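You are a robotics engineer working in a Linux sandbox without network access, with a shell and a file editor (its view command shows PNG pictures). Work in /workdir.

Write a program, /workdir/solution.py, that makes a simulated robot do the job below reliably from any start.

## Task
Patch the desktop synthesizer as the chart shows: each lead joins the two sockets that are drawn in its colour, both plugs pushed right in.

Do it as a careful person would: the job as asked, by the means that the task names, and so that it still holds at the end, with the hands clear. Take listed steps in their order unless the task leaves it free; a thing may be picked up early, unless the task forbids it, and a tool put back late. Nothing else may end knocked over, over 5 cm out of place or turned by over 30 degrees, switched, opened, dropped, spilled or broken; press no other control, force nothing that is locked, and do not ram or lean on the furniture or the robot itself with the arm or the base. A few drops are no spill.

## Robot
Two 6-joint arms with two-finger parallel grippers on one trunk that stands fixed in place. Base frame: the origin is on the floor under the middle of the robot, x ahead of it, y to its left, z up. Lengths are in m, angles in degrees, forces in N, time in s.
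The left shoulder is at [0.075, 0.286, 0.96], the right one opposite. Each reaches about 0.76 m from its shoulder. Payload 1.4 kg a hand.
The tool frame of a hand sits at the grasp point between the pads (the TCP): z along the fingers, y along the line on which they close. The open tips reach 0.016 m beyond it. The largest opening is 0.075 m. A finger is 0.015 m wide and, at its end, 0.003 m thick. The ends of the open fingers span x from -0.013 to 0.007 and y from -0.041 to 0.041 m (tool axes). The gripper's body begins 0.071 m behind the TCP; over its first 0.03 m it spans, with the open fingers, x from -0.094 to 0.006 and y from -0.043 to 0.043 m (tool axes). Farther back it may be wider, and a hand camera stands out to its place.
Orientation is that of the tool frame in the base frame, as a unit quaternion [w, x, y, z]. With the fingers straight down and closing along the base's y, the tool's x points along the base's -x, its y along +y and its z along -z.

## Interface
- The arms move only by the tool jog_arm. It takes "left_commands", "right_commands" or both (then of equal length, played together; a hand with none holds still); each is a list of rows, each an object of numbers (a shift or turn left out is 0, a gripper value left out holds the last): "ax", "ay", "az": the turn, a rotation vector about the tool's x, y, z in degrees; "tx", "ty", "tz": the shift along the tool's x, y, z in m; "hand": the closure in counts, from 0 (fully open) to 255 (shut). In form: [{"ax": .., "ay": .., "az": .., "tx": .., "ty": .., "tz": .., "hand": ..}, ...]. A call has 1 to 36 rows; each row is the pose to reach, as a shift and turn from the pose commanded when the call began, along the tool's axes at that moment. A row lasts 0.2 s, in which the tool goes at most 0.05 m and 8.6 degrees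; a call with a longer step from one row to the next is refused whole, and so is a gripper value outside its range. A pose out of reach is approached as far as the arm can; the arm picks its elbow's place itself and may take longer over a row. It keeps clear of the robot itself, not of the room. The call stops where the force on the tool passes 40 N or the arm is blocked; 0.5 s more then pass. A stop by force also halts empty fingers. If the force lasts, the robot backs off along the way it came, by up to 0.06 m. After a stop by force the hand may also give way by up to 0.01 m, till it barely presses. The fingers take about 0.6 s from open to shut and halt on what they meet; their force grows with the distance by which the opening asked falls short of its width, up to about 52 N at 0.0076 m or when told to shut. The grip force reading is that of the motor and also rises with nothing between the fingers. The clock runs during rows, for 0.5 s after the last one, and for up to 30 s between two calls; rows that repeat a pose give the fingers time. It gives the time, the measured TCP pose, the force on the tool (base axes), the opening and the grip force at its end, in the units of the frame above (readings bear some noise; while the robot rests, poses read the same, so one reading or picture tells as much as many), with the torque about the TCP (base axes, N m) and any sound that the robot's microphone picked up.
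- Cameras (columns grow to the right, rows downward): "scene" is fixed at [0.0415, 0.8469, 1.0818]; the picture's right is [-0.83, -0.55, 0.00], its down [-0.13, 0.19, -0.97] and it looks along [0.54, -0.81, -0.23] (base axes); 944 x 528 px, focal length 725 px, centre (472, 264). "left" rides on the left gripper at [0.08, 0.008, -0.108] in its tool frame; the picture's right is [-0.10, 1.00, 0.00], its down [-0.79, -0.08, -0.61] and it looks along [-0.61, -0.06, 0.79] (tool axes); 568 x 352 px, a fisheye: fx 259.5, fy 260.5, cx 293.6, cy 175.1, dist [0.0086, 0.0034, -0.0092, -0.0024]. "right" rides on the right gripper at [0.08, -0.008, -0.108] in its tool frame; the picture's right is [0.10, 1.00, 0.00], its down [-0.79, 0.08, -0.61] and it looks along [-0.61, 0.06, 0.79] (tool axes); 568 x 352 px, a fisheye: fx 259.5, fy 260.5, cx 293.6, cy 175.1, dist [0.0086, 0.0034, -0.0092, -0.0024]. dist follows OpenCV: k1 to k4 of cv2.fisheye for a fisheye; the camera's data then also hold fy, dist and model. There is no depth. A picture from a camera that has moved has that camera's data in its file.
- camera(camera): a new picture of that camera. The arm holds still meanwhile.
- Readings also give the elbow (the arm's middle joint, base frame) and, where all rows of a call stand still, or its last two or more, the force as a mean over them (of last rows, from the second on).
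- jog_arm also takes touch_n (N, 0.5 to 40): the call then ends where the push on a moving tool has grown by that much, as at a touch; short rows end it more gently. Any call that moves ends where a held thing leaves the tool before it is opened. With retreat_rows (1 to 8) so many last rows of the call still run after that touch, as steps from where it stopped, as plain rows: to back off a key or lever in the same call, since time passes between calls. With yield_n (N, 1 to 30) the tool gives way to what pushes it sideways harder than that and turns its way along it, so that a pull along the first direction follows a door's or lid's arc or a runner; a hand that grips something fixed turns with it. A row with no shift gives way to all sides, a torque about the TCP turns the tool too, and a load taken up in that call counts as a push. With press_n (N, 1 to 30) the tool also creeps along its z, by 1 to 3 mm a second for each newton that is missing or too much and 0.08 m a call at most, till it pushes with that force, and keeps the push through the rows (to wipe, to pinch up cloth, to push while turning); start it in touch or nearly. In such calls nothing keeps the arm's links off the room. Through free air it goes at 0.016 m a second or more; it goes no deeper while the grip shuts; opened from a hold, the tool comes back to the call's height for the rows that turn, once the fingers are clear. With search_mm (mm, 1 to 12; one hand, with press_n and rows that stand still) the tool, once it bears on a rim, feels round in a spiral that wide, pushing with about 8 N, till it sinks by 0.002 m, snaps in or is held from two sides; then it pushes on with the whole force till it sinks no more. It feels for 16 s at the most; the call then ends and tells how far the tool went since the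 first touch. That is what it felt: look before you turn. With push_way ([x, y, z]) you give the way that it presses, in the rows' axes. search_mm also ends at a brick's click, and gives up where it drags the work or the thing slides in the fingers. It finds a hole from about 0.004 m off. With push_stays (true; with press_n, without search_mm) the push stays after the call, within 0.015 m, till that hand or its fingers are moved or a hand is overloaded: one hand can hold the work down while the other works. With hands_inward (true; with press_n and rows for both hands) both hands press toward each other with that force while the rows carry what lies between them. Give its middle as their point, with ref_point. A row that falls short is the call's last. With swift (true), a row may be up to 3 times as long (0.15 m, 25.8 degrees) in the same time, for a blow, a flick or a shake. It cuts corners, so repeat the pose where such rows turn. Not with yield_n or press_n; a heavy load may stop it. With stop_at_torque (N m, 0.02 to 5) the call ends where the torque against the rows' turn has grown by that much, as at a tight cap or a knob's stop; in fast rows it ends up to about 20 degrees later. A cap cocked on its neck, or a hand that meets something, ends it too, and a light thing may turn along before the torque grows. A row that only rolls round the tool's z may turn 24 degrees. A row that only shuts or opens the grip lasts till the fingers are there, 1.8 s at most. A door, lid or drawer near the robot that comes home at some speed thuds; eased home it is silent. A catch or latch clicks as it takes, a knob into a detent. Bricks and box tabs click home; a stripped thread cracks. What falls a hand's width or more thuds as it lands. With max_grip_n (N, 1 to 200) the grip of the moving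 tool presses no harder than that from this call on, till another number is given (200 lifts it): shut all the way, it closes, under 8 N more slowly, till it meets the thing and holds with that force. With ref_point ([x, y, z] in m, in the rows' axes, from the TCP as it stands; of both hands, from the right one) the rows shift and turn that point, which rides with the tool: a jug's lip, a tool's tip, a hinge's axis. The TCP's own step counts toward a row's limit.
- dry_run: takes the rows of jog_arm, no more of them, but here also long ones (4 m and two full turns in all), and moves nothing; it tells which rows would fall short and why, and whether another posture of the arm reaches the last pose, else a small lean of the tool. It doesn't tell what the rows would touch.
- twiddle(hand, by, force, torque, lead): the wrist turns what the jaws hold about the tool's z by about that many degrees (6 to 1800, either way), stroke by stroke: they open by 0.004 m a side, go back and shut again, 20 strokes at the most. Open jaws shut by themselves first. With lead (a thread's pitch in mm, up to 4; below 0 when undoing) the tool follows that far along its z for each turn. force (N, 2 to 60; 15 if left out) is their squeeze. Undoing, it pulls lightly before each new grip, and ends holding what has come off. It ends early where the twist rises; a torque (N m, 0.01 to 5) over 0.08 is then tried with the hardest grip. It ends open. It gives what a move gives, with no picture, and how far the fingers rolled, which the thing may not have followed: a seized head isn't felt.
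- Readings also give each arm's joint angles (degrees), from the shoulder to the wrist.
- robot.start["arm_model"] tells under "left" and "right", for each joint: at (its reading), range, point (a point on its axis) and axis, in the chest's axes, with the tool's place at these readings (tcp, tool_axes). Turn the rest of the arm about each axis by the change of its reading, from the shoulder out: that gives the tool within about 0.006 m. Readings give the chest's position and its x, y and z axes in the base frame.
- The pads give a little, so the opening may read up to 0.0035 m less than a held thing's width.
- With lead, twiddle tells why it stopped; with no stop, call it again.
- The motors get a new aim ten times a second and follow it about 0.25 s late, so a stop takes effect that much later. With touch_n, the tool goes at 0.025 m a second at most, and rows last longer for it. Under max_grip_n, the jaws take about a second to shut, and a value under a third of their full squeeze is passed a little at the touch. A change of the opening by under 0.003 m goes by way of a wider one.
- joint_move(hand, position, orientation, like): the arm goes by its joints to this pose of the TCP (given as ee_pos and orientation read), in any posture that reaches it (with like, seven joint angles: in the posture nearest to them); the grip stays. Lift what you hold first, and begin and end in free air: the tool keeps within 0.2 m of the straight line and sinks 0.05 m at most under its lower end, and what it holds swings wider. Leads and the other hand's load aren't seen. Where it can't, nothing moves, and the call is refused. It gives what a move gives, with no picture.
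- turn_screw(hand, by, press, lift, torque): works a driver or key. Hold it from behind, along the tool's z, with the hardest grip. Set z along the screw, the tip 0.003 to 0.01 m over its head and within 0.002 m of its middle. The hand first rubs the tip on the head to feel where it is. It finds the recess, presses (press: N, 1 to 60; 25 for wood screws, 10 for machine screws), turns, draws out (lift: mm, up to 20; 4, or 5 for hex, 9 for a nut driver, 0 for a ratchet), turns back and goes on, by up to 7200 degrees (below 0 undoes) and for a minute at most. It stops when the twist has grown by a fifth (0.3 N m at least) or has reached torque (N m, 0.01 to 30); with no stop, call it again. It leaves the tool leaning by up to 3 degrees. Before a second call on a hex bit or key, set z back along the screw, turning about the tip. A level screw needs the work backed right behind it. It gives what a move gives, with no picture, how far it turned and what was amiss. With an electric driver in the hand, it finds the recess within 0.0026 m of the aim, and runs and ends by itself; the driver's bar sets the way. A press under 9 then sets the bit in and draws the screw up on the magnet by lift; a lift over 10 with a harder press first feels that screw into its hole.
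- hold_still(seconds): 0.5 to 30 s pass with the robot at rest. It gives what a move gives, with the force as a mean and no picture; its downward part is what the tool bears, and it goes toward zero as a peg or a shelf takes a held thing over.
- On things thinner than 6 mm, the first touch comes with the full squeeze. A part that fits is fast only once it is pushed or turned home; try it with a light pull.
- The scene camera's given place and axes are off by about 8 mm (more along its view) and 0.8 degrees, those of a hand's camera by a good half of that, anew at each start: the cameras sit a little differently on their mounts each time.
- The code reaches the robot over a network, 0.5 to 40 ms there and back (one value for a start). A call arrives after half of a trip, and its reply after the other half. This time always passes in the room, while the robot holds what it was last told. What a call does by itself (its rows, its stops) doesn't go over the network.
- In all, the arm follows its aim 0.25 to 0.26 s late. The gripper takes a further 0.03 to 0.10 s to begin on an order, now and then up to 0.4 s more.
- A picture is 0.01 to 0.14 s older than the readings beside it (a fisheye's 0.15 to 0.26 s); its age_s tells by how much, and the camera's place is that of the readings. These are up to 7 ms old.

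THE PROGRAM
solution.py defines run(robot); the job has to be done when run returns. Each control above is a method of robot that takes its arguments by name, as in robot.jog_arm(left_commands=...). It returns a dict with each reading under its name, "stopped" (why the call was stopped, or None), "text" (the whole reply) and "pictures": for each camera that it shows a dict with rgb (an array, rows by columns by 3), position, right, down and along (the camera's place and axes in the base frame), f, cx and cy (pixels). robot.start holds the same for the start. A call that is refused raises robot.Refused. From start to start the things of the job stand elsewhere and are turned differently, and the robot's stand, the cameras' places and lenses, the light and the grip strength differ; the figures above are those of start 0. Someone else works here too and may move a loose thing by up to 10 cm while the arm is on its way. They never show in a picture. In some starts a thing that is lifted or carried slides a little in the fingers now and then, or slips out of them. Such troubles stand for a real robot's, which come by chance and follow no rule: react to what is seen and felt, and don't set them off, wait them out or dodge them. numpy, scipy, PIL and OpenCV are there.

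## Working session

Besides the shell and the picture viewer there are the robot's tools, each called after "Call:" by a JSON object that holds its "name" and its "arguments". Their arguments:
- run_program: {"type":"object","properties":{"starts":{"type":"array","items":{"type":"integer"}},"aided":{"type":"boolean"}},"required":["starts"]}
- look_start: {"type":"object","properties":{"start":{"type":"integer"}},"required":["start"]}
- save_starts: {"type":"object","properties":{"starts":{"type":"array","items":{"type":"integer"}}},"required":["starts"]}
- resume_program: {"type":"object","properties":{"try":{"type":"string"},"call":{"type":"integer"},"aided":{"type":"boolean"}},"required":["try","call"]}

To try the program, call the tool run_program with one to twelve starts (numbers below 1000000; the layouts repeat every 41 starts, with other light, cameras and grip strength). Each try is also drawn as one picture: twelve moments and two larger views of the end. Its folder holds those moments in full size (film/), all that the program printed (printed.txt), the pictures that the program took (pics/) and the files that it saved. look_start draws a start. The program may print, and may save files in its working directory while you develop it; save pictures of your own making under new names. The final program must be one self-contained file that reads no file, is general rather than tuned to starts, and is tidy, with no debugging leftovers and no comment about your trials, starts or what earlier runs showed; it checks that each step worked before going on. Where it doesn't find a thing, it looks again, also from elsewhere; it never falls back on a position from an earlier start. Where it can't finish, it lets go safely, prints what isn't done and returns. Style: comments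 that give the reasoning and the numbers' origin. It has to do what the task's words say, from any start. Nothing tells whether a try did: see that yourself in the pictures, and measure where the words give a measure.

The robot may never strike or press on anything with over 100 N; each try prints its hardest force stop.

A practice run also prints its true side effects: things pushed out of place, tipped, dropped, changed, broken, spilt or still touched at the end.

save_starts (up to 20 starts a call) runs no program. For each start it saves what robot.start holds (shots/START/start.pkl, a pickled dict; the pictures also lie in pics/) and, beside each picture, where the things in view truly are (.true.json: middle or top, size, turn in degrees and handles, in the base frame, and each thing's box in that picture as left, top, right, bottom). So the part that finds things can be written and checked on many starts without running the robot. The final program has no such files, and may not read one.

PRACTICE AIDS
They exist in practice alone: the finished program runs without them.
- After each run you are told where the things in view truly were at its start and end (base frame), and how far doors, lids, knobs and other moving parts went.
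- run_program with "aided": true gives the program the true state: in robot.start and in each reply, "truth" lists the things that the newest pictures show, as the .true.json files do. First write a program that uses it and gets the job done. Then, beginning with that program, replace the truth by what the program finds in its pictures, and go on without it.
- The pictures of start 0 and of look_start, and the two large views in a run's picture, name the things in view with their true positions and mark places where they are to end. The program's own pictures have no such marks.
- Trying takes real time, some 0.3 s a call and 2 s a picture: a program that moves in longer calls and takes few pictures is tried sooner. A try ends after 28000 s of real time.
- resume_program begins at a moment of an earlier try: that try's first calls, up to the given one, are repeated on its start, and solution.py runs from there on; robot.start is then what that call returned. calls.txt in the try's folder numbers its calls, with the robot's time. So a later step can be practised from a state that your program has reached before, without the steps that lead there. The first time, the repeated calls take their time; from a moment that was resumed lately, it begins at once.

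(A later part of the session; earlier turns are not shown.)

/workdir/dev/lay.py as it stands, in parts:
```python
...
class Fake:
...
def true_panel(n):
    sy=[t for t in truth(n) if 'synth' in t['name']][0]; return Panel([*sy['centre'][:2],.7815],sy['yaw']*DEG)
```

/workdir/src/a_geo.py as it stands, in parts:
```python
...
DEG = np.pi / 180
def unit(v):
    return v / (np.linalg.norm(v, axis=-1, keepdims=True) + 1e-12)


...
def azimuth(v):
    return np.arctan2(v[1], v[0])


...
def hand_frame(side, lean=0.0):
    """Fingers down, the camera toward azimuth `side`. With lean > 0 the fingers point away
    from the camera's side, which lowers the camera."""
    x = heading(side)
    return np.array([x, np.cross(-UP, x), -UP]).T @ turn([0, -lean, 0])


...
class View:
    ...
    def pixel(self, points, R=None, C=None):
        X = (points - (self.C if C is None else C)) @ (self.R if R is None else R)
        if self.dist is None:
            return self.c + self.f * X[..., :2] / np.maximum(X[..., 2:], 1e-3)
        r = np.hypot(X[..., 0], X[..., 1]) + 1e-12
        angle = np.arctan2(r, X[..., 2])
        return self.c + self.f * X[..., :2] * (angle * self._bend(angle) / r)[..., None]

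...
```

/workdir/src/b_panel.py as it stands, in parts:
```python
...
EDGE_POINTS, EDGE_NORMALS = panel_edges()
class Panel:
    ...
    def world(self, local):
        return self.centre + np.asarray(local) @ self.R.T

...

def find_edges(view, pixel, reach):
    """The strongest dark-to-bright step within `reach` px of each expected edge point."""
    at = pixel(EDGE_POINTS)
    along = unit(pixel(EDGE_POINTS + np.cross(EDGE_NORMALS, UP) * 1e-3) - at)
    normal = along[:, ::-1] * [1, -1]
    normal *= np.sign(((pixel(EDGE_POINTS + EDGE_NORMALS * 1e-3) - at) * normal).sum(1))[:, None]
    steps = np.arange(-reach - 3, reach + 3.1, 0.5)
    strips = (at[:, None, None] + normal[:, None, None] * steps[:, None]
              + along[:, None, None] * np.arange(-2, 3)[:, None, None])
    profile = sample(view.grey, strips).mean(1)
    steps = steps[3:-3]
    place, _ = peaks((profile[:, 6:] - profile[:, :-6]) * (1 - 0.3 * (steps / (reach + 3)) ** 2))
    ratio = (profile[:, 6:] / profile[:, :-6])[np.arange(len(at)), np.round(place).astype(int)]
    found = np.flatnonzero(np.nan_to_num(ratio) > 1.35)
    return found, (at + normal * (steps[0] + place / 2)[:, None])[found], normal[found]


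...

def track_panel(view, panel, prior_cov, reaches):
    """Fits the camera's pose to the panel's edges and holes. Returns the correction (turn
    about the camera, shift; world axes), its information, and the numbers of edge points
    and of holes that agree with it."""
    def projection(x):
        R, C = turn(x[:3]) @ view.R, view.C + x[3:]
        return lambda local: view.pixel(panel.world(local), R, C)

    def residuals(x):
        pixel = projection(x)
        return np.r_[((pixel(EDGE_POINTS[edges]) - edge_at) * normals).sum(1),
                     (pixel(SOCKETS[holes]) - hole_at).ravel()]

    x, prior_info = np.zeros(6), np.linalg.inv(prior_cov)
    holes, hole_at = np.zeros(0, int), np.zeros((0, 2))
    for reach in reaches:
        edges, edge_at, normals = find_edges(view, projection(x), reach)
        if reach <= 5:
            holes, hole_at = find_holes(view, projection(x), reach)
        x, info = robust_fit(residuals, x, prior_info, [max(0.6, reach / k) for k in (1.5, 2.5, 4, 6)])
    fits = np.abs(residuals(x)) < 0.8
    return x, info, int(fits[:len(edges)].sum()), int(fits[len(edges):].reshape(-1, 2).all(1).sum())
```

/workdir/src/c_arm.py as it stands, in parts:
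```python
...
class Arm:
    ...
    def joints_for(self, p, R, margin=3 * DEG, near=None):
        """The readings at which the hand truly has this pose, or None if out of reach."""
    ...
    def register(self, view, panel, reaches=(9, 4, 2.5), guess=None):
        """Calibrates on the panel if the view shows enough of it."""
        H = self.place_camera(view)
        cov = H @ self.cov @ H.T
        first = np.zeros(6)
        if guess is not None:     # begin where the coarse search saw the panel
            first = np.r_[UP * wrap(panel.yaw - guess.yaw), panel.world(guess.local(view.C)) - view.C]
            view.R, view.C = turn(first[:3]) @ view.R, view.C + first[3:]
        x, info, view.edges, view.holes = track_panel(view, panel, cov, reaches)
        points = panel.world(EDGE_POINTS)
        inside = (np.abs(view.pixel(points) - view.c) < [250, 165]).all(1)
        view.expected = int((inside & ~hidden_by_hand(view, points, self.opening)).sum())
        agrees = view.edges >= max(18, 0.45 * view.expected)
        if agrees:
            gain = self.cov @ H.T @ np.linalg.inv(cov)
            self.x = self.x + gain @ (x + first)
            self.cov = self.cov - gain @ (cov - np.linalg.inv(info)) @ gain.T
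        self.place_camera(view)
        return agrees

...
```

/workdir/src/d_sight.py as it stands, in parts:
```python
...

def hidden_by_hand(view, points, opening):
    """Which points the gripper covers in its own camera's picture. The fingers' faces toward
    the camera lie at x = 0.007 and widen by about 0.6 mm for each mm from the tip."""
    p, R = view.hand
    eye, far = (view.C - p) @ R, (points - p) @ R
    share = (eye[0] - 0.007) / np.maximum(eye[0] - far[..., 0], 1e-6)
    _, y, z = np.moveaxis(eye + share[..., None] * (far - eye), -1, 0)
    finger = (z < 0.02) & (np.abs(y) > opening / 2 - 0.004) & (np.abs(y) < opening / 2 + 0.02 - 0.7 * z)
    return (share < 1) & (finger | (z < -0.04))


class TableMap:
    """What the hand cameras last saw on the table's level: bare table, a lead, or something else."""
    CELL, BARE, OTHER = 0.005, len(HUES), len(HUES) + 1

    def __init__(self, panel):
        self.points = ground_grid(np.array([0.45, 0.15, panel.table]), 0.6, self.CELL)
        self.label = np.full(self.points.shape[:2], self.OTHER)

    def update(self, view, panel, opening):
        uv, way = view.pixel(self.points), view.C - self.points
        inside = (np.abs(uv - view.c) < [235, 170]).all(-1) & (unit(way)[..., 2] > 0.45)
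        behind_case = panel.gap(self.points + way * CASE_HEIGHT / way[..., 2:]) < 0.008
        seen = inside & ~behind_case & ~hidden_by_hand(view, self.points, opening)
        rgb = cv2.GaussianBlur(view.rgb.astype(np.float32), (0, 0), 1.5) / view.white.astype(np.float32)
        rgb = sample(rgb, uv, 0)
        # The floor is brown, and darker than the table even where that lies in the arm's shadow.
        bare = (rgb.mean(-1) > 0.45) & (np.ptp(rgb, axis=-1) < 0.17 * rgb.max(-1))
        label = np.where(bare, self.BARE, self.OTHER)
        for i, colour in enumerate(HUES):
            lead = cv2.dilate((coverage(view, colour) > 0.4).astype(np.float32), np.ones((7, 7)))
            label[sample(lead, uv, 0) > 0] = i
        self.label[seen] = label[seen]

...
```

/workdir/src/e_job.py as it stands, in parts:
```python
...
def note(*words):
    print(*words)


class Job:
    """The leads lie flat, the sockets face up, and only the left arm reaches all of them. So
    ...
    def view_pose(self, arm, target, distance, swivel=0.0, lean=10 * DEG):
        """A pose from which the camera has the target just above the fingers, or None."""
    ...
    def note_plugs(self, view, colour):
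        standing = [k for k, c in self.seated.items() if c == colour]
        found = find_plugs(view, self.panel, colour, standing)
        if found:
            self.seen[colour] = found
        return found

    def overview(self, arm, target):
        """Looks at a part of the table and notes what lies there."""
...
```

```bash
cd /workdir && cat src/e_job.py dev/full.py dev/harness.py dev/build.sh dev/sh.py dev/u.py
```

```text
# ---------------------------------------------------------------- the job

NARROW = 0.022       # opening round a plug: its neighbours may lie only 25 mm beside it
# A lying plug is gripped at its middle with the fingertips on the table: (x, y, z, angle).
LYING = np.array([-0.001, 0.0, 0.016 - RADIUS, 90 * DEG])
# Where it then sits once it has been brushed upright against a cheek.
UPRIGHT = np.array([-0.005, 0.0, 0.017, 27 * DEG])
# Corners of the fingers (slightly open), of the gripper's body and of the camera, tool frame.
HAND = np.array([(x, s * y, z) for back, y, z in ((-0.008, 0.014, 0.015), (-0.028, 0.022, -0.005),
                                                  (-0.048, 0.033, -0.025), (-0.094, 0.05, -0.071))
                 for x in (back, back / 2, 0.007) for s in (-1, 0, 1)] + [(0.09, 0, -0.09)])


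def held_axis(held):
    return np.array([np.sin(held[3]), 0.0, np.cos(held[3])])


def note(*words):
    print(*words)


class Job:
    """The leads lie flat, the sockets face up, and only the left arm reaches all of them. So
    the right arm hands far leads over by way of the table, and the left arm tips each plug up
    between its fingers, against a cheek of the case, before it inserts it."""

    def __init__(self, robot):
        self.robot = robot
        self.left, self.right = Arm(robot, "left"), Arm(robot, "right")
        self.seated = {}                            # socket: colour of the plug in it
        self.seen = {colour: [] for colour in HUES}     # loose plugs as last seen
        self.parked = set()

    # -- moving about

    def travel(self, arm, p, R, opening=None):
        """To a pose in free air, over the top of the plugs and their loops."""
        self.make_room(arm)
        p0, R0 = arm.pose()
        poses = [(p, R)]
        if np.linalg.norm(flat(p - p0)) > 0.04 or np.linalg.norm(turn_of(R @ R0.T)) > 30 * DEG:
            near_case = self.panel.gap(np.linspace(p0, p, 12)).min() < 0.1
            level = self.panel.table + (0.15 if near_case else 0.07)
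            poses = self.above(arm, p0, R0, level) + self.above(arm, p, R, level) + poses
        arm.move(*poses, opening=opening)

    def above(self, arm, p, R, level):
        """The pose raised to that level, as a list that is empty if it needs no raising. Where
        the wrist cannot keep its attitude so high, the fingers lean outward."""
        if p[2] >= level:
            return []
        outward = np.cross(-UP, unit(flat(p - arm.points[0])))
        for z in np.linspace(level, p[2], 5):
            for lean in np.array([0, 10, 20, 30, 45]) * DEG:
                pose = np.r_[p[:2], z], turn(outward * lean) @ R
                if arm.joints_for(*pose) is not None:
                    return [pose]
        return []

    def make_room(self, arm):
        """Parks the other arm on its own side, high above the table."""
        other = self.right if arm is self.left else self.left
        if other not in self.parked:
            self.park(other)
        self.parked.discard(arm)

    def park(self, arm):
        side = np.sign(arm.points[0][1])
        p = np.array([0.30, 0.42 * side, self.panel.table + 0.28])
        rise = self.above(arm, *arm.pose(), self.panel.table + 0.2)
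        arm.move(*rise, (p, hand_frame(azimuth(arm.points[0] - p), 15 * DEG)))
        self.parked.add(arm)

    # -- looking

    def view_pose(self, arm, target, distance, swivel=0.0, lean=10 * DEG):
        """A pose from which the camera has the target just above the fingers, or None."""
        for more in np.array([0, 12, 24, 36]) * DEG:
            R = hand_frame(azimuth(arm.points[0] - target) + swivel, lean + more)
            eye = target - R @ [-np.sin(22 * DEG), 0, np.cos(22 * DEG)] * distance
            p = eye - R @ arm.mount[1]
            if eye[0] > 0.19 and arm.joints_for(p, R) is not None:     # clear of the robot's stand
                return p, R
        return None

    def look(self, arm):
        """A picture, calibrated on the panel if that shows; follows the panel if it was moved."""
        view = arm.picture()
        view.on_panel = arm.register(view, self.panel)
        return view

    def note_plugs(self, view, colour):
        standing = [k for k, c in self.seated.items() if c == colour]
        found = find_plugs(view, self.panel, colour, standing)
        if found:
            self.seen[colour] = found
        return found

    def overview(self, arm, target):
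        """Looks at a part of the table and notes what lies there."""
        pose = self.view_pose(arm, np.r_[target[:2], self.panel.table], 0.32)
        if pose is None:
            return None
        self.travel(arm, *pose, opening=OPEN)
        view = self.look(arm)
        self.map.update(view, self.panel, arm.opening)
        return view

    def find_panel(self, view):
        """The synthesizer in the scene camera's picture; it faces the robot more or less."""
        _, panel = search_panel(view, np.array([0.5, 0.2, 0.78]), 0.4, np.arange(-150, -29, 5) * DEG)
        prior = np.diag([1 * DEG] * 2 + [3 * DEG] + [0.015] * 3) ** 2
        x, _, edges, _ = track_panel(view, panel, prior, (16, 8, 4, 2.5))
        if edges < 60:
            return None
        return Panel(view.C + turn(x[:3]).T @ (panel.centre - view.C - x[3:]), panel.yaw - x[2])

    def calibrate(self, arm, sights):
        """Views of the panel from several sides: (place on it, distance, swivel, lean)."""
        views = []
        for place, distance, swivel, lean in sights:
            pose = self.view_pose(arm, self.panel.world([*place, 0]), distance, swivel * DEG, lean * DEG)
            if pose is None:
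                continue
            self.travel(arm, *pose, opening=OPEN)
            view = arm.picture()
            guess = None
            if not views:     # the first view may be centimetres off
                guess = search_panel(view, self.panel.centre, 0.08, self.panel.yaw + np.arange(-12, 13, 3) * DEG)[1]
            if arm.register(view, self.panel, (18, 9, 4, 2.5), guess):
                views.append(view)
        if len(views) < 2:
            raise Trouble("the %s camera does not find the panel" % arm.name)
        arm.register_fingers(views)
        arm.white = table_white(views, self.panel)
        for view in views:
            view.white = arm.white
            self.map.update(view, self.panel, OPEN)

    def survey(self):
        scene = View(self.robot.start["pictures"]["scene"])
        self.panel = self.find_panel(scene)
        scene.white = table_white([scene], self.panel)
        self.chart = read_chart(scene, self.panel)
        note("chart:", self.chart)
        self.map = TableMap(self.panel)
        self.calibrate(self.left, [((0.03, -0.04), 0.28, 0, 15), ((0.12, -0.05), 0.25, 55, 20),
                                   ((0.15, -0.11), 0.23, 0, 5), ((-0.1, -0.06), 0.25, -55, 20),
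                                   ((0, -0.07), 0.21, 0, 25)])
        self.calibrate(self.right, [((0.11, -0.04), 0.30, 0, 20), ((0.14, -0.06), 0.26, -45, 15),
                                    ((0.14, -0.03), 0.26, 40, 15), ((0.16, -0.08), 0.22, 0, 10)])
        view = self.overview(self.right, np.array([0.35, -0.15]))
        for colour in HUES:
            self.note_plugs(view, colour)

    # -- picking up and putting down

    def hand_is_clear(self, p, R):
        """Whether the gripper at this pose keeps off the case and the plugs that stand in it."""
        points = p + HAND @ R.T
        height = points[:, 2] - self.panel.centre[2]
        if ((self.panel.gap(points) < 0.006) & (height < 0.004)).any():
            return False
        return not any(((np.linalg.norm(flat(points - self.panel.world(SOCKETS[k])), axis=1) < 0.018)
                        & (height < 0.045)).any() for k in self.seated)

    def grasp_pose(self, arm, plug, facing=1):
        """The pose that grips a lying plug, its pin toward the camera (facing 1) or away."""
        for lean in np.array([0, -8, 8, 16]) * DEG:
            R = hand_frame(azimuth(plug.axis * facing), lean)
            p = plug.centre - R @ LYING[:3]
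            if all(arm.joints_for(p + UP * h, R, 4 * DEG) is not None for h in (0, 0.06)) \
                    and self.hand_is_clear(p + UP * 0.004, R):
                return p, R
        return None

    def pick(self, arm, colour, plug, facing=1):
        """Closes in on a lying plug, looking at each height, and lifts it."""
        heights, looks = [0.06, 0.025, 0.008], 0
        while heights:
            pose = self.grasp_pose(arm, plug, facing)
            if pose is None or looks > 8:
                raise Trouble("the %s plug cannot be gripped as it lies" % colour)
            self.travel(arm, pose[0] + UP * heights[0], pose[1], opening=NARROW)
            found = self.note_plugs(self.look(arm), colour)
            looks += 1
            if not found:
                self.seen[colour] = []
                raise Trouble("the %s plug is no longer where it was" % colour)
            before, plug = plug, min(found, key=lambda f: np.linalg.norm(f.centre - plug.centre))
            moved = np.linalg.norm(flat(plug.centre - before.centre))
            if moved > 0.015 or plug.axis @ before.axis < np.cos(20 * DEG):
                heights = [0.06, 0.025, 0.008][(moved < 0.03):]
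            else:
                heights.pop(0)
        pose = self.grasp_pose(arm, plug, facing)
        if pose is None:
            raise Trouble("the %s plug cannot be gripped as it lies" % colour)
        # The soft arm is sent 5 mm too deep, so the fingertips surely reach the table.
        ground = self.panel.centre[2] if self.panel.gap(plug.centre) < 0 else self.panel.table
        p, R = pose
        arm.move((np.r_[p[:2], ground + 0.016 - 0.005], R), step=0.01, free=False)
        arm.grip(0)
        arm.move((p + UP * 0.04, R))
        self.check_hold(arm, colour)
        self.seen[colour] = []

    def check_hold(self, arm, colour):
        """The body reads 10 mm wide in a firm grip; the cable or nothing read far less."""
        if not 0.008 < arm.opening < 0.013:
            raise Trouble("the %s hand does not hold the %s plug" % (arm.name, colour))

    def lay(self, arm, colour, hang, landing, goal):
        """Lifts the lead until its other plug hangs free, sets that down at `landing`, and pays
        the cable out on the way to the goal pose. `hang` is how far it reaches below the hand."""
        p0, R0 = arm.pose()
        level = self.panel.table + hang + 0.05
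        over = np.r_[landing[:2], self.panel.table] + unit(flat(goal[1][:, 0])) * 0.05
        top = self.above(arm, over, goal[1], level)
        arm.move(*self.above(arm, p0, R0, level), step=0.02)
        arm.move(*top, step=0.015)
        self.check_hold(arm, colour)
        self.robot.hold_still(seconds=2)
        down = self.above(arm, over, goal[1], self.panel.table + hang - 0.005)
        between = 0.45 * over + 0.55 * goal[0]
        arm.move(*down, *self.above(arm, np.r_[between[:2], goal[0][2]], goal[1], self.panel.table + 0.6 * hang),
                 goal, step=0.015)
        self.check_hold(arm, colour)

    def stage(self, arm, colour, plug, facing):
        """Brings a lead to where the left hand can take its plug, the pin toward the robot."""
        room = self.map.room(self.panel, colour)
        spots = self.map.points[::3, ::3].reshape(-1, 3)
        pivot = self.panel.world([CASE[0] + 0.09, -0.1, 0])
        worth = np.minimum(room(spots), 0.07) - 0.12 * np.linalg.norm(flat(spots - pivot), axis=1)
        for spot in spots[np.argsort(-worth)[:300]]:
            laid = Plug(spot + UP * RADIUS, heading(np.pi), 1)
            goal = self.grasp_pose(arm, laid, facing)
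            if goal and self.grasp_pose(self.left, laid):
                break
        else:
            raise Trouble("no free place for the %s lead" % colour)
        ways = np.array([heading(a) for a in np.arange(-70, 71, 10) * DEG])
        lanes = room(spot + ways[:, None] * np.linspace(0.08, 0.24, 5)[:, None]).min(1)
        way = ways[np.argmax(np.minimum(lanes, 0.05) + 0.02 * ways[:, 0])]
        self.pick(arm, colour, plug, facing)
        self.lay(arm, colour, 0.335, spot + 0.22 * way, (goal[0] + UP * 0.03, goal[1]))
        arm.move((goal[0] - UP * 0.001, goal[1]), step=0.01, free=False)
        arm.grip(NARROW)
        arm.move((goal[0] + UP * 0.06, goal[1]))
        self.seen[colour] = [laid]

    def take(self, colour):
        """Gets a plug of this colour into the left hand, the pin toward the camera."""
        for _ in range(4):
            plugs = self.seen[colour]
            for plug in plugs:
                if self.grasp_pose(self.left, plug):
                    return self.pick(self.left, colour, plug)
            for arm, facing, plug in itertools.product((self.right, self.left), (1, -1), plugs):
                if self.grasp_pose(arm, plug, facing):
                    self.stage(arm, colour, plug, facing)
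                    break
            else:
                raise Trouble("no %s plug found that can be gripped" % colour)

    # -- tipping up and inserting

    def tip_up(self, colour, side):
        """Turns the held plug from across the fingers to nearly along them. The grip is eased,
        and the pin is brushed up the left (side -1) or right (1) cheek, near its front corner.
        The cheek's friction then helps the turn; pushed straight on, the pin would jam."""
        arm = self.left

        def pose(out, up):
            R = hand_frame(self.panel.yaw + (side > 0) * np.pi + side * 8 * DEG, 22 * DEG)
            return self.panel.world([side * (CASE[0] + out), -0.062, up]) - R @ [0, 0, 0.012], R

        self.travel(arm, *pose(0.035, 0.045))
        self.look(arm)
        self.check_hold(arm, colour)
        arm.move(pose(0.033, -0.005))
        self.look(arm)
        arm.move(pose(0.030, -0.02))
        arm.grip(0, 1)
        # The path lies a few mm inside the pin's arc: that much the arm yields at 3 N.
        arm.move(*[pose(*at) for at in ((0.018, -0.018), (0.011, -0.010), (0.005, -0.001), (0, 0.007),
                                        (-0.003, 0.013), (-0.004, 0.019), (-0.004, 0.034))],
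                 step=0.004, free=False)
        arm.grip(0)
        arm.move(pose(0.005, 0.07))
        self.check_hold(arm, colour)

    def socket_pose(self, k, held, height, swivel=0.0):
        """The hand's pose that has the plug upright, its tip at this height over socket k."""
        R = hand_frame(self.panel.yaw - np.pi / 2 + swivel, held[3])
        return self.panel.world(SOCKETS[k] + UP * height) - R @ (held[:3] + TIP * held_axis(held)), R

    def tip_offset(self, k, held):
        p, R = self.left.pose()
        return self.panel.local(p + R @ (held[:3] + TIP * held_axis(held))) - SOCKETS[k]

    def landing_for(self, colour, k):
        """Where the lead's other plug should come to lie: on free table, within the cable's
        reach of socket k, and pointing so that the left hand can take it."""
        room, socket = self.map.room(self.panel, colour), self.panel.world(SOCKETS[k])
        best = (-1, None)
        for a, reach in itertools.product(np.arange(-170, 30, 8) * DEG, (0.19, 0.21, 0.23)):
            way = heading(self.panel.yaw + a)
            spot = np.r_[(socket + way * reach)[:2], self.panel.table + RADIUS]
            worth = min(room(spot[None])[0], self.panel.gap(spot) - 0.025)
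            if worth > best[0] and all(self.grasp_pose(self.left, Plug(spot, turn(UP * d) @ way, 1))
                                       for d in (-25 * DEG, 25 * DEG)):
                best = (worth, spot)
        if best[1] is None:
            raise Trouble("no free place for the %s lead" % colour)
        return best[1]

    def insert(self, colour, k):
        arm, held = self.left, UPRIGHT
        self.travel(arm, *self.socket_pose(k, held, 0.045))
        view = self.look(arm)
        held, score = find_held_plug(view, colour, UPRIGHT, np.array([0.003, 0.002, 0.005, 3 * DEG]))
        self.check_hold(arm, colour)
        for attempt in range(3):
            for height in (0.012, 0.005, 0.003):
                arm.move(self.socket_pose(k, held, height), step=0.01)
                self.look(arm)
                if height < 0.01 and np.linalg.norm(self.tip_offset(k, held)[:2]) < 0.002:
                    break
            down = (-UP @ arm.pose()[1]).tolist()
            reply = arm.play([arm.aim] * 3, press_n=18, search_mm=5, push_way=down)
            self.look(arm)
            if "snap" in reply["text"]:
                break
            if self.tip_offset(k, held)[2] < -0.003:
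                p, R = arm.pose()
                mouth = self.panel.world(SOCKETS[k])
                rocks = [turn(R[:, 1] * a * DEG) for a in (0, 2, 4, 4, 2, 0, -2, -4, -4, -2, 0, 0)]
                reply = arm.play([arm.joints_for(mouth + w @ (p - mouth), w @ R, 0, arm.q) for w in rocks],
                                 press_n=20, push_way=down)
                self.look(arm)
                if "snap" in reply["text"]:
                    break
            arm.move(self.socket_pose(k, held, 0.02), step=0.01)
        else:
            raise Trouble("the %s plug does not go into socket %d" % (colour, k))
        self.seated[k] = colour
        arm.grip(NARROW)
        p, R = arm.pose()
        arm.move((p - R[:, 2] * 0.03 + UP * 0.015, R), (p - R[:, 2] * 0.07 + UP * 0.04, R), step=0.015)
        self.look(arm)

    def patch(self, colour):
        back, front = self.chart[colour]
        self.take(colour)
        self.tip_up(colour, 1)
        landing = self.landing_for(colour, back)
        self.lay(self.left, colour, 0.25, landing, self.socket_pose(back, UPRIGHT, 0.05))
        self.insert(colour, back)
        self.note_plugs(self.overview(self.left, landing), colour)
        self.take(colour)
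        self.tip_up(colour, np.sign(SOCKETS[back][0]))
        self.insert(colour, front)

    def run(self):
        self.survey()
        for colour in sorted(self.chart, key=self.chart.get):
            self.patch(colour)
        self.park(self.left)
def experiment(robot):
    job=Job(robot); LOG=[]; count={'left':0,'right':0}; info={}
    def truepanel():
        sy=things(robot,'synth')
        if sy: info['TP']=Panel([*sy[0]['centre'][:2],.7815],sy[0]['yaw']*DEG)
        return info.get('TP')
    def near_truth(arm):
        if not robot.truth or truepanel() is None: return None
        p,R=arm.pose(); best=None
        for t in things(robot,'patch plug'):
            c=job.panel.world(info['TP'].local(np.array(t['centre']))); d=(c-p)@R
            if best is None or np.linalg.norm(d)<np.linalg.norm(best[0]): best=(d,t,c)
        return best if best and np.linalg.norm(best[0])<.1 else None
    pic=Arm.picture
    def picture(arm):
        v=pic(arm); count[arm.name]+=1; v.tag=(arm.name,count[arm.name]); return v
    Arm.picture=picture
    stack=[]
    def wrapm(name):
        f=getattr(Job,name)
        def g(self,*a,**k):
            stack.append(name)
            if name!='look': print('#%d %s%s'%(robot.n,' '*len(stack),name),[x.name if isinstance(x,Arm) else (x.centre.round(3),int(azimuth(x.axis)/DEG)) if isinstance(x,Plug) else x for x in a if not isinstance(x,(tuple,list))])
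            try: r=f(self,*a,**k)
            finally: stack.pop()
            if name=='look':
                arm=a[0]; t=near_truth(arm); s=''
                if t: s='%s in tool %s tilt %d lean %.0f'%(t[1]['name'].split()[0],(t[0]*1e3).round(1),t[1]['tilt'],np.arcsin(-arm.pose()[1][2,0])/DEG)
                if t and stack[-1:]==['insert']:
                    l=info['TP'].local(np.array(t[1]['centre']))-SOCKETS; s+=' off %s'%(l[np.linalg.norm(l[:,:2],axis=1).argmin()]*1e3).round(1)
                print('#%d      %s%d e%d/%d h%d'%(robot.n,*r.tag,r.edges,r.expected,r.holes),s)
                LOG.append(dict(tag=r.tag,n=robot.n,where=list(stack),R=r.R,C=r.C,hand=r.hand,white=r.white,opening=arm.opening,panel=(job.panel.centre,job.panel.yaw),truth=robot.truth,near=t,seated=dict(job.seated)))
            if name in SCENE: robot.camera(camera='scene')
            return r
        setattr(Job,name,g)
    for n in ('look','pick','lay','stage','tip_up','insert','overview','patch'): wrapm(n)
    fh=find_held_plug
    def fh2(*a):
        r=fh(*a); print('      held',(r[0][:3]*1e3).round(1),'%.1f score %.2f'%(r[0][3]/DEG,r[1])); return r
    globals()['find_held_plug']=fh2
    try: job.run()
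    finally: pickle.dump(LOG,open('log.pkl','wb')); pickle.dump(job.map.label.astype(np.uint8),open('map.pkl','wb'))
SCENE=('lay','insert')


# ======== development harness
import pickle, traceback, time, copyreg
np.set_printoptions(precision=2, suppress=True, linewidth=200)
class Spy:
    Refused = Exception
    def __init__(s, robot):
        s._r = robot; s.start = robot.start; s.n = 0; s.truth = robot.start.get('truth'); s.Refused = robot.Refused; s.pics = 2; s.last = {}
    def __getattr__(s, k):
        if k.startswith('_'): raise AttributeError(k)
        def f(**kw):
            r = getattr(s._r, k)(**kw); s.n += 1; s.last.update(r)
            if r.get('truth'): s.truth = r['truth']
            for l in r['text'].split('\n'):
                if not l.startswith(('t:', 'left_', 'right_', 'chest', 'taken', 'left joints', 'right joints')): print('   |#%d' % s.n, l[:300])
            return r
        return f
    def __reduce__(s): return (dict, ())
def things(spy, name):
    T = spy.truth; T = T['things'] if isinstance(T, dict) else T
    return [t for t in T if name in t['name']]
def run(robot):
    spy = Spy(robot)
    try: experiment(spy)
    except Exception: print(traceback.format_exc()[-900:])
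    print('calls', spy.n); print(' ' * 2500)
#!/bin/bash
# build.sh [experiment.py]: src parts (+ development harness) -> solution.py
cd /workdir
if [ -z "$1" ]; then cat src/[a-z]_*.py > solution.py; else cat src/[a-z]_*.py dev/harness.py "$@" > solution.py; fi
python3 -c "import ast;ast.parse(open('solution.py').read())"
import sys; from u import *
# usage: sh.py run cam ncols scale [x0 y0 x1 y1] [first last]
run,cam,n,k=sys.argv[1],sys.argv[2],int(sys.argv[3]),float(sys.argv[4])
d=glob.glob('/workdir/runs/%s*'%run)[0]
fs=[f for f in sorted(glob.glob(d+'/pics/*.png'),key=lambda f:int(os.path.basename(f).split('_')[0])) if any(c in os.path.basename(f) for c in cam.split(','))]
a=list(map(int,sys.argv[5:]))
if len(a) in (2,6): fs=[f for f in fs if a[-2]<=int(os.path.basename(f).split('_')[0])<=a[-1]]
ims=[]
for f in fs:
    im=cv2.imread(f)
    if len(a)>=4: im=im[a[1]:a[3],a[0]:a[2]]
    im=(255*(im/255.)**.8).astype(np.uint8)
    im=cv2.resize(im,None,fx=k,fy=k,interpolation=cv2.INTER_CUBIC if k>1 else cv2.INTER_AREA)
    cv2.putText(im,os.path.basename(f)[:-4],(4,16),0,.55,(0,255,255),1); ims.append(im)
sheet(ims,n,'/workdir/tmp/a.png'); print(len(ims))
import numpy as np, cv2, json, pickle, glob, os
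from scipy.spatial.transform import Rotation as Rot
from scipy.optimize import least_squares
def loadpic(path):
    d=json.load(open(path[:-4]+'.json')); d['rgb']=cv2.imread(path)[:,:,::-1].copy(); return d
def camR(p):
    R=np.array([p['right'],p['down'],p['along']],float).T
    u,_,v=np.linalg.svd(R); return u@v
def proj(p,X):
    X=np.asarray(X,float)
    if p.get('model')=='fisheye':
        r=np.hypot(X[...,0],X[...,1])+1e-12; th=np.arctan2(r,X[...,2]); k=p['dist']; t2=th*th
        s=th*(1+t2*(k[0]+t2*(k[1]+t2*(k[2]+t2*k[3]))))/r
        return np.stack([p['cx']+p['f']*s*X[...,0],p['cy']+p['fy']*s*X[...,1]],-1)
    return np.stack([p['cx']+p['f']*X[...,0]/X[...,2],p['cy']+p['f']*X[...,1]/X[...,2]],-1)
def zoom(im,x0,y0,x1,y1,k,grid=10):
    z=cv2.resize(im[y0:y1,x0:x1],None,fx=k,fy=k,interpolation=cv2.INTER_CUBIC)
    return z
def sheet(ims,n,out):
    h=max(i.shape[0] for i in ims);w=max(i.shape[1] for i in ims)
    ims=[cv2.copyMakeBorder(i if i.ndim==3 else np.dstack([i]*3),0,h-i.shape[0],0,w-i.shape[1],cv2.BORDER_CONSTANT) for i in ims]
    while len(ims)%n: ims.append(ims[0]*0)
    cv2.imwrite(out,np.vstack([np.hstack(ims[r:r+n]) for r in range(0,len(ims),n)]))
```

```bash
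cd /workdir && ls runs/020*/ runs/020*/pics && cut -c1-220 runs/020*/printed.txt | head -50; cat dev/lay.py; cd dev && python3 sh.py 020 right 3 0.8
```

```text
runs/020_start3/:
calls.txt
film
film.png
log.pkl
map.pkl
pics
printed.txt
solution.py

runs/020_start3/pics:
000_left.json
000_left.png
000_right.json
000_right.png
000_scene.json
000_scene.png
004_left.json
004_left.png
006_left.json
006_left.png
009_left.json
009_left.png
011_left.json
011_left.png
014_left.json
014_left.png
018_right.json
018_right.png
020_right.json
020_right.png
023_right.json
023_right.png
025_right.json
025_right.png
028_right.json
028_right.png
chart: {'red': (1, 10), 'yellow': (5, 14), 'green': (4, 11), 'blue': (6, 13), 'purple': (0, 8)}
#20  overview ['right', array([ 0.35, -0.15])]
#22      right5 e36/0 h0 
#22  patch ['purple']
Traceback (most recent call last):
  File "solution.py", line 1162, in run
    try: experiment(spy)
         ~~~~~~~~~~^^^^^
  File "solution.py", line 1205, in experiment
    try: job.run()
         ~~~~~~~^^
  File "solution.py", line 1136, in run
    self.patch(colour)
    ~~~~~~~~~~^^^^^^^^
  File "solution.py", line 1188, in g
    try: r=f(self,*a,**k)
           ~^^^^^^^^^^^^^
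  File "solution.py", line 1123, in patch
    self.take(colour)
    ~~~~~~~~~^^^^^^^^
  File "solution.py", line 1032, in take
    raise Trouble("no %s plug found that can be gripped" % colour)
<run_path>.Trouble: no purple plug found that can be gripped

calls 22
                                                                                                                                                                                                                            
import pickle,json,glob,sys,numpy as np
src=''.join(open(f).read() for f in sorted(glob.glob('/workdir/src/[a-z]_*.py'))); exec(src)
np.set_printoptions(precision=2,suppress=True,linewidth=200)
class Fake:
    def __init__(s,n): s.start=pickle.load(open('/workdir/shots/%d/start.pkl'%n,'rb'))
def truth(n):
    out={}
    for f in glob.glob('/workdir/shots/%d/pics/*.true.json'%n):
        d=json.load(open(f)); d=d['things'] if isinstance(d,dict) else d
        for t in d: out[(t['name'],tuple(t['centre']))]=t
    return list(out.values())
def true_panel(n):
    sy=[t for t in truth(n) if 'synth' in t['name']][0]; return Panel([*sy['centre'][:2],.7815],sy['yaw']*DEG)
6
```

View /workdir/tmp/a.png

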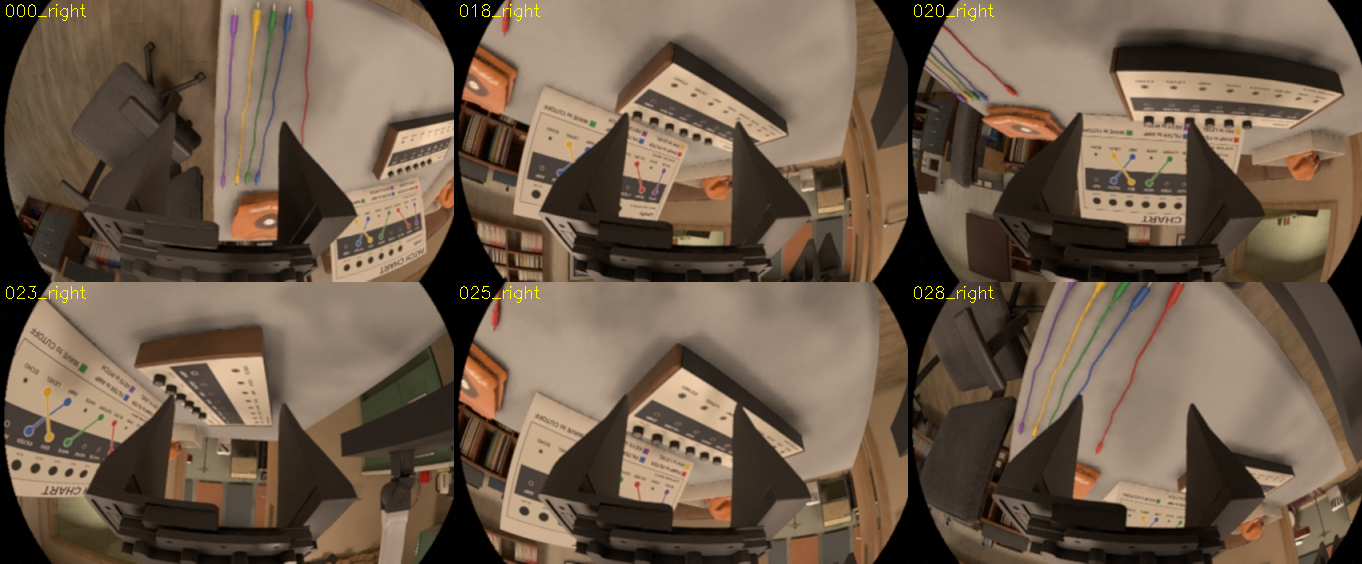

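```bash
cd /workdir && python3 - <<'E'
import re
p='src/b_panel.py'; s=open(p).read()
s=s.replace('''def find_edges(view, pixel, reach):
    """The strongest dark-to-bright step within `reach` px of each expected edge point."""''','''def find_edges(view, pixel, reach, visible):
    """The strongest dark-to-bright step within `reach` px of each visible edge point."""''')
s=s.replace("found = np.flatnonzero(np.nan_to_num(ratio) > 1.35)","found = np.flatnonzero((np.nan_to_num(ratio) > 1.35) & visible)")
s=s.replace("def track_panel(view, panel, prior_cov, reaches):","def track_panel(view, panel, prior_cov, reaches, visible=True):")
s=s.replace("find_edges(view, projection(x), reach)","find_edges(view, projection(x), reach, visible)")
open(p,'w').write(s)
p='src/c_arm.py'; s=open(p).read()
old=s[s.index("        x, info, view.edges, view.holes = track_panel"):s.index("        if agrees:")]
new='''        visible = in_sight(view, panel.world(EDGE_POINTS), self.opening)
        view.expected, view.edges, view.holes = int(visible.sum()), 0, 0
        if view.expected >= 20:
            x, info, view.edges, view.holes = track_panel(view, panel, cov, reaches, visible)
        agrees = view.edges >= max(18, 0.45 * view.expected)
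'''
s=s.replace(old,new)
open(p,'w').write(s)
p='src/d_sight.py'; s=open(p).read()
old=s[s.index("def hidden_by_hand"):s.index("class TableMap")]
new='''def in_sight(view, points, opening):
    """Which points lie within a hand camera's round picture and not behind its gripper. The
    fingers' faces toward the camera lie at x = 0.007 and widen by 0.7 mm for each mm from the tip."""
    p, R = view.hand
    eye, far = (view.C - p) @ R, (points - p) @ R
    share = (eye[0] - 0.007) / np.maximum(eye[0] - far[..., 0], 1e-6)
    _, y, z = np.moveaxis(eye + share[..., None] * (far - eye), -1, 0)
    finger = (z < 0.02) & (np.abs(y) > opening / 2 - 0.004) & (np.abs(y) < opening / 2 + 0.02 - 0.7 * z)
    uv = view.pixel(points) - view.c
    inside = (np.linalg.norm(uv, axis=-1) < 265) & (np.abs(uv[..., 1]) < 168)
    return inside & ~((share < 1) & (finger | (z < -0.04)))


'''
s=s.replace(old,new)
s=s.replace('''        inside = (np.abs(uv - view.c) < [235, 170]).all(-1) & (unit(way)[..., 2] > 0.45)
''','')
s=s.replace("seen = inside & ~behind_case & ~hidden_by_hand(view, self.points, opening)","seen = in_sight(view, self.points, opening) & (unit(way)[..., 2] > 0.45) & ~behind_case")
open(p,'w').write(s)
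E
cat > dev/t_view.py <<'E'
from lay import *
f=Fake(3); job=Job(f); job.panel=true_panel(3)
for arm in (job.left,job.right):
  print(arm.name,(arm.limits/DEG).round().tolist())
  for y in (-.3,-.15,0,.15,.3,.45):
    row=[]
    for x in (.22,.3,.4,.5,.6):
        t=np.array([x,y,.7415]); r='  --- '
        for d in (.3,):
          for lean in np.arange(-30,50,10):
            R=hand_frame(azimuth(arm.points[0]-t),lean*DEG); eye=t-R@[-np.sin(26*DEG),0,np.cos(26*DEG)]*d; p=eye-R@arm.mount[1]
            if arm.joints_for(p,R) is not None: r='%3d x%.2f'%(lean,eye[0]); break
        row.append(r)
    print(y,row)
E
cd dev && python3 t_view.py; cd .. ; python3 - <<'E'
import json,glob
for n in (3,):
    for f in glob.glob('shots/%d/pics/*right*.true.json'%n):
        d=json.load(open(f)); d=d['things'] if isinstance(d,dict) else d
        for t in d: print(t['name'],t['centre'],t.get('yaw'))
E
```

```text
left [[-148.0, 173.0], [-88.0, 118.0], [2.0, 175.0], [-88.0, 88.0], [2.0, 178.0], [-118.0, 118.0]]
-0.3 [' 20 x0.16', ' 20 x0.22', ' 30 x0.28', ' 40 x0.34', '  --- ']
-0.15 ['  0 x0.18', ' 10 x0.22', ' 10 x0.29', ' 20 x0.35', ' 30 x0.41']
0 ['-10 x0.18', '-10 x0.25', '  0 x0.30', ' 10 x0.35', ' 20 x0.41']
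0.15 ['-20 x0.20', '-20 x0.27', '-10 x0.32', '  0 x0.38', ' 10 x0.43']
0.3 ['-30 x0.24', '-20 x0.27', '-10 x0.32', '  0 x0.37', ' 10 x0.42']
0.45 ['-20 x0.20', '-20 x0.27', '-10 x0.32', '  0 x0.38', ' 10 x0.43']
right [[-148.0, 173.0], [-88.0, 118.0], [2.0, 175.0], [-88.0, 88.0], [2.0, 178.0], [-118.0, 118.0]]
-0.3 ['-30 x0.24', '-20 x0.27', '-10 x0.32', '  0 x0.37', ' 10 x0.42']
-0.15 ['-20 x0.20', '-20 x0.27', '-10 x0.32', '  0 x0.38', ' 10 x0.43']
0 ['-10 x0.18', '-10 x0.25', '  0 x0.30', ' 10 x0.35', ' 20 x0.41']
0.15 ['  0 x0.18', ' 10 x0.22', ' 10 x0.29', ' 20 x0.35', ' 30 x0.41']
0.3 [' 20 x0.16', ' 20 x0.22', ' 30 x0.28', ' 40 x0.34', '  --- ']
0.45 [' 40 x0.16', ' 40 x0.22', '  --- ', '  --- ', '  --- ']
red patch lead [0.414, -0.12, 0.743] None
red patch plug [0.239, -0.153, 0.745] -75.0
red patch plug [0.588, -0.087, 0.745] 105.0
blue patch lead [0.445, -0.185, 0.743] None
blue patch plug [0.267, -0.185, 0.745] -85.0
blue patch plug [0.623, -0.185, 0.745] 94.0
green patch lead [0.445, -0.21, 0.743] None
green patch plug [0.267, -0.21, 0.745] -84.0
green patch plug [0.623, -0.21, 0.745] 94.0
yellow patch lead [0.445, -0.235, 0.743] None
yellow patch plug [0.267, -0.235, 0.745] -84.0
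yellow patch plug [0.623, -0.235, 0.745] 95.0
purple patch lead [0.458, -0.269, 0.743] None
purple patch plug [0.28, -0.269, 0.745] -85.0
purple patch plug [0.636, -0.269, 0.745] 94.0
desktop synthesizer [0.479, 0.301, 0.767] -76.0
```

```bash
cd /workdir && python3 - <<'E'
p='src/e_job.py'; s=open(p).read()
s=s.replace("for more in np.array([0, 12, 24, 36]) * DEG:","for more in np.arange(0, 61, 10) * DEG:")
s=s.replace("pose = self.view_pose(arm, np.r_[target[:2], self.panel.table], 0.32)","pose = self.view_pose(arm, np.r_[target[:2], self.panel.table], 0.28, lean=-12 * DEG)")
s=s.replace("self.overview(self.right, np.array([0.35, -0.15]))","self.overview(self.right, np.array([0.3, -0.15]))")
s=s.replace('''            self.note_plugs(view, colour)

    # -- picking''','''            self.note_plugs(view, colour)
            note(colour, [(p.centre.round(3), round(azimuth(p.axis) / DEG), round(p.score, 2)) for p in self.seen[colour]])

    # -- picking''')
open(p,'w').write(s)
E
sed -i 's/np.set_printoptions(precision=2/np.set_printoptions(precision=3/' dev/harness.py; dev/build.sh dev/full.py
```

```text
(no output)
```

Call:
{"name": "run_program", "arguments": {"starts": [3], "aided": true}}

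```text
start 3: the program ran to its end; ended at 87 s after 42 calls; force stops 0; side effects: none; picture: runs/021_start3/film.png
truly, at the start (base frame, m): red patch lead middle [0.414, -0.12, 0.743]; red patch plug middle [0.239, -0.153, 0.745], turned -75.0 degrees; red patch plug middle [0.588, -0.087, 0.745], turned 105.0 degrees; blue patch lead middle [0.445, -0.185, 0.743]; blue patch plug middle [0.267, -0.185, 0.745], turned -85.0 degrees; blue patch plug middle [0.623, -0.185, 0.745], turned 94.0 degrees; green patch lead middle [0.445, -0.21, 0.743]; green patch plug middle [0.267, -0.21, 0.745], turned -84.0 degrees; green patch plug middle [0.623, -0.21, 0.745], turned 94.0 degrees; yellow patch lead middle [0.445, -0.235, 0.743]; yellow patch plug middle [0.267, -0.235, 0.745], turned -84.0 degrees; yellow patch plug middle [0.623, -0.235, 0.745], turned 95.0 degrees; purple patch lead middle [0.458, -0.269, 0.743]; purple patch plug middle [0.28, -0.269, 0.745], turned -85.0 degrees; purple patch plug middle [0.636, -0.269, 0.745], turned 94.0 degrees; desktop synthesizer middle [0.479, 0.301, 0.767], turned -76.0 degrees
truly, at the end (base frame, m): red patch lead middle [0.414, -0.12, 0.743]; red patch plug middle [0.239, -0.153, 0.745], turned -75.0 degrees; red patch plug middle [0.588, -0.087, 0.745], turned 105.0 degrees; blue patch lead middle [0.445, -0.183, 0.743]; blue patch plug middle [0.267, -0.185, 0.745], turned -89.0 degrees; blue patch plug middle [0.623, -0.185, 0.745], turned 89.0 degrees; green patch lead middle [0.445, -0.21, 0.743]; green patch plug middle [0.267, -0.21, 0.745], turned -86.0 degrees; green patch plug middle [0.623, -0.21, 0.745], turned 93.0 degrees; yellow patch lead middle [0.445, -0.235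, 0.743]; yellow patch plug middle [0.267, -0.235, 0.745], turned -84.0 degrees; yellow patch plug middle [0.623, -0.235, 0.745], turned 95.0 degrees; purple patch lead middle [0.593, 0.016, 0.744]; purple patch plug middle [0.447, 0.041, 0.746], turned -47.0 degrees; purple patch plug middle [0.67, -0.12, 0.746], turned 176.0 degrees; desktop synthesizer middle [0.479, 0.301, 0.767], turned -76.0 degrees
```

```bash
cd /workdir && cut -c1-200 runs/021*/printed.txt | head -60
```

```text
chart: {'red': (1, 10), 'yellow': (5, 14), 'green': (4, 11), 'blue': (6, 13), 'purple': (0, 8)}
#20  overview ['right', array([ 0.3 , -0.15])]
#22      right5 e0/0 h0 
red [(array([ 0.223, -0.166,  0.752]), -169, 0.96)]
yellow [(array([ 0.25 , -0.247,  0.752]), 179, 0.84), (array([ 0.596, -0.25 ,  0.752]), -1, 0.57)]
green [(array([ 0.251, -0.223,  0.752]), 180, 0.97)]
blue [(array([ 0.251, -0.198,  0.752]), 180, 0.95)]
purple [(array([ 0.266, -0.281,  0.752]), -180, 0.8), (array([ 0.608, -0.281,  0.753]), -3, 0.69)]
#22  patch ['purple']
#22   stage ['right', 'purple', (array([ 0.266, -0.281,  0.752]), -179), 1]
#22    pick ['right', 'purple', (array([ 0.266, -0.281,  0.752]), -179), 1]
#24      right6 e0/0 h0 purple in tool [-0.9  6.5 73.2] tilt 90 lean -0
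#26      right7 e0/0 h0 purple in tool [-10.8   5.3  37.6] tilt 90 lean -0
#28      right8 e0/0 h0 purple in tool [-11.8   3.2  20. ] tilt 90 lean 0
#31    lay ['right', 'purple', 0.335, array([0.655, 0.015, 0.747])]
#39   pick ['left', 'purple', (array([0.435, 0.015, 0.752]), 180)]
#42      left6 e36/36 h8 purple in tool [ 1.1 11.6 75. ] tilt 90 lean 1
ecent call last):
  File "solution.py", line 1164, in run
    try: experiment(spy)
         ~~~~~~~~~~^^^^^
  File "solution.py", line 1207, in experiment
    try: job.run()
         ~~~~~~~^^
  File "solution.py", line 1138, in run
    self.patch(colour)
    ~~~~~~~~~~^^^^^^^^
  File "solution.py", line 1190, in g
    try: r=f(self,*a,**k)
           ~^^^^^^^^^^^^^
  File "solution.py", line 1125, in patch
    self.take(colour)
    ~~~~~~~~~^^^^^^^^
  File "solution.py", line 1028, in take
    return self.pick(self.left, colour, plug)
           ~~~~~~~~~^^^^^^^^^^^^^^^^^^^^^^^^^
  File "solution.py", line 1190, in g
    try: r=f(self,*a,**k)
           ~^^^^^^^^^^^^^
  File "solution.py", line 962, in pick
    heights = [0.06, 0.025, 0.008][(moved < 0.03):]
              ~~~~~~~~~~~~~~~~~~~~^^^^^^^^^^^^^^^^^
TypeError: slice indices must be integers or None or have an __index__ method

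calls 42
                                                                                                                                                                                                        
```

View /workdir/runs/021_start3/film.png

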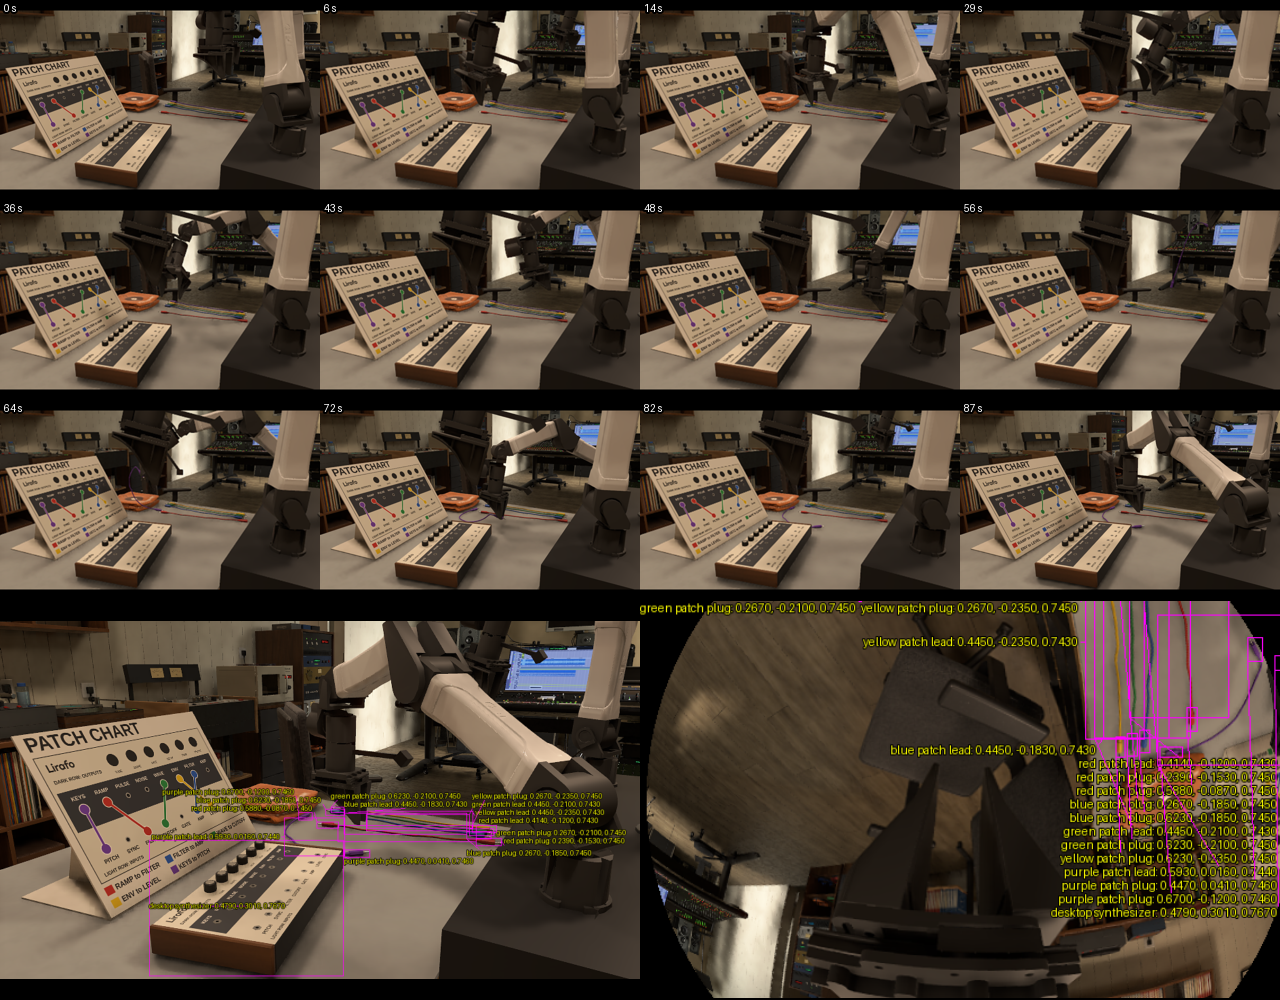

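```bash
cd /workdir && sed -i 's/heights = \[0.06, 0.025, 0.008\]\[(moved < 0.03):\]/heights = [0.025, 0.008] if moved < 0.03 else [0.06, 0.025, 0.008]/' src/e_job.py && dev/build.sh dev/full.py
```

```text
(no output)
```

Call:
{"name": "run_program", "arguments": {"starts": [3], "aided": true}}

```text
start 3: the program ran to its end; ended at 200 s after 93 calls; force stops 0; side effects: pat purple a is still touched; pat purple lead is still touched; picture: runs/022_start3/film.png
truly, at the start (base frame, m): red patch lead middle [0.414, -0.12, 0.743]; red patch plug middle [0.239, -0.153, 0.745], turned -75.0 degrees; red patch plug middle [0.588, -0.087, 0.745], turned 105.0 degrees; blue patch lead middle [0.445, -0.185, 0.743]; blue patch plug middle [0.267, -0.185, 0.745], turned -85.0 degrees; blue patch plug middle [0.623, -0.185, 0.745], turned 94.0 degrees; green patch lead middle [0.445, -0.21, 0.743]; green patch plug middle [0.267, -0.21, 0.745], turned -84.0 degrees; green patch plug middle [0.623, -0.21, 0.745], turned 94.0 degrees; yellow patch lead middle [0.445, -0.235, 0.743]; yellow patch plug middle [0.267, -0.235, 0.745], turned -84.0 degrees; yellow patch plug middle [0.623, -0.235, 0.745], turned 95.0 degrees; purple patch lead middle [0.458, -0.269, 0.743]; purple patch plug middle [0.28, -0.269, 0.745], turned -85.0 degrees; purple patch plug middle [0.636, -0.269, 0.745], turned 94.0 degrees; desktop synthesizer middle [0.479, 0.301, 0.767], turned -76.0 degrees
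truly, at the end (base frame, m): red patch lead middle [0.413, -0.12, 0.743]; red patch plug middle [0.239, -0.153, 0.745], turned -76.0 degrees; red patch plug middle [0.588, -0.087, 0.745], turned 102.0 degrees; blue patch lead middle [0.445, -0.183, 0.743]; blue patch plug middle [0.267, -0.185, 0.745], turned -89.0 degrees; blue patch plug middle [0.623, -0.185, 0.745], turned 88.0 degrees; green patch lead middle [0.445, -0.21, 0.743]; green patch plug middle [0.267, -0.21, 0.745], turned -84.0 degrees; green patch plug middle [0.623, -0.21, 0.745], turned 94.0 degrees; yellow patch lead middle [0.445, -0.235, 0.743]; yellow patch plug middle [0.267, -0.235, 0.745], turned -84.0 degrees; yellow patch plug middle [0.623, -0.235, 0.745], turned 95.0 degrees; purple patch lead middle [0.436, 0.327, 0.806]; purple patch plug middle [0.433, 0.411, 0.81], turned -58.0 degrees; purple patch plug middle [0.309, 0.252, 0.75], turned 98.0 degrees; desktop synthesizer middle [0.479, 0.301, 0.767], turned -76.0 degrees
```

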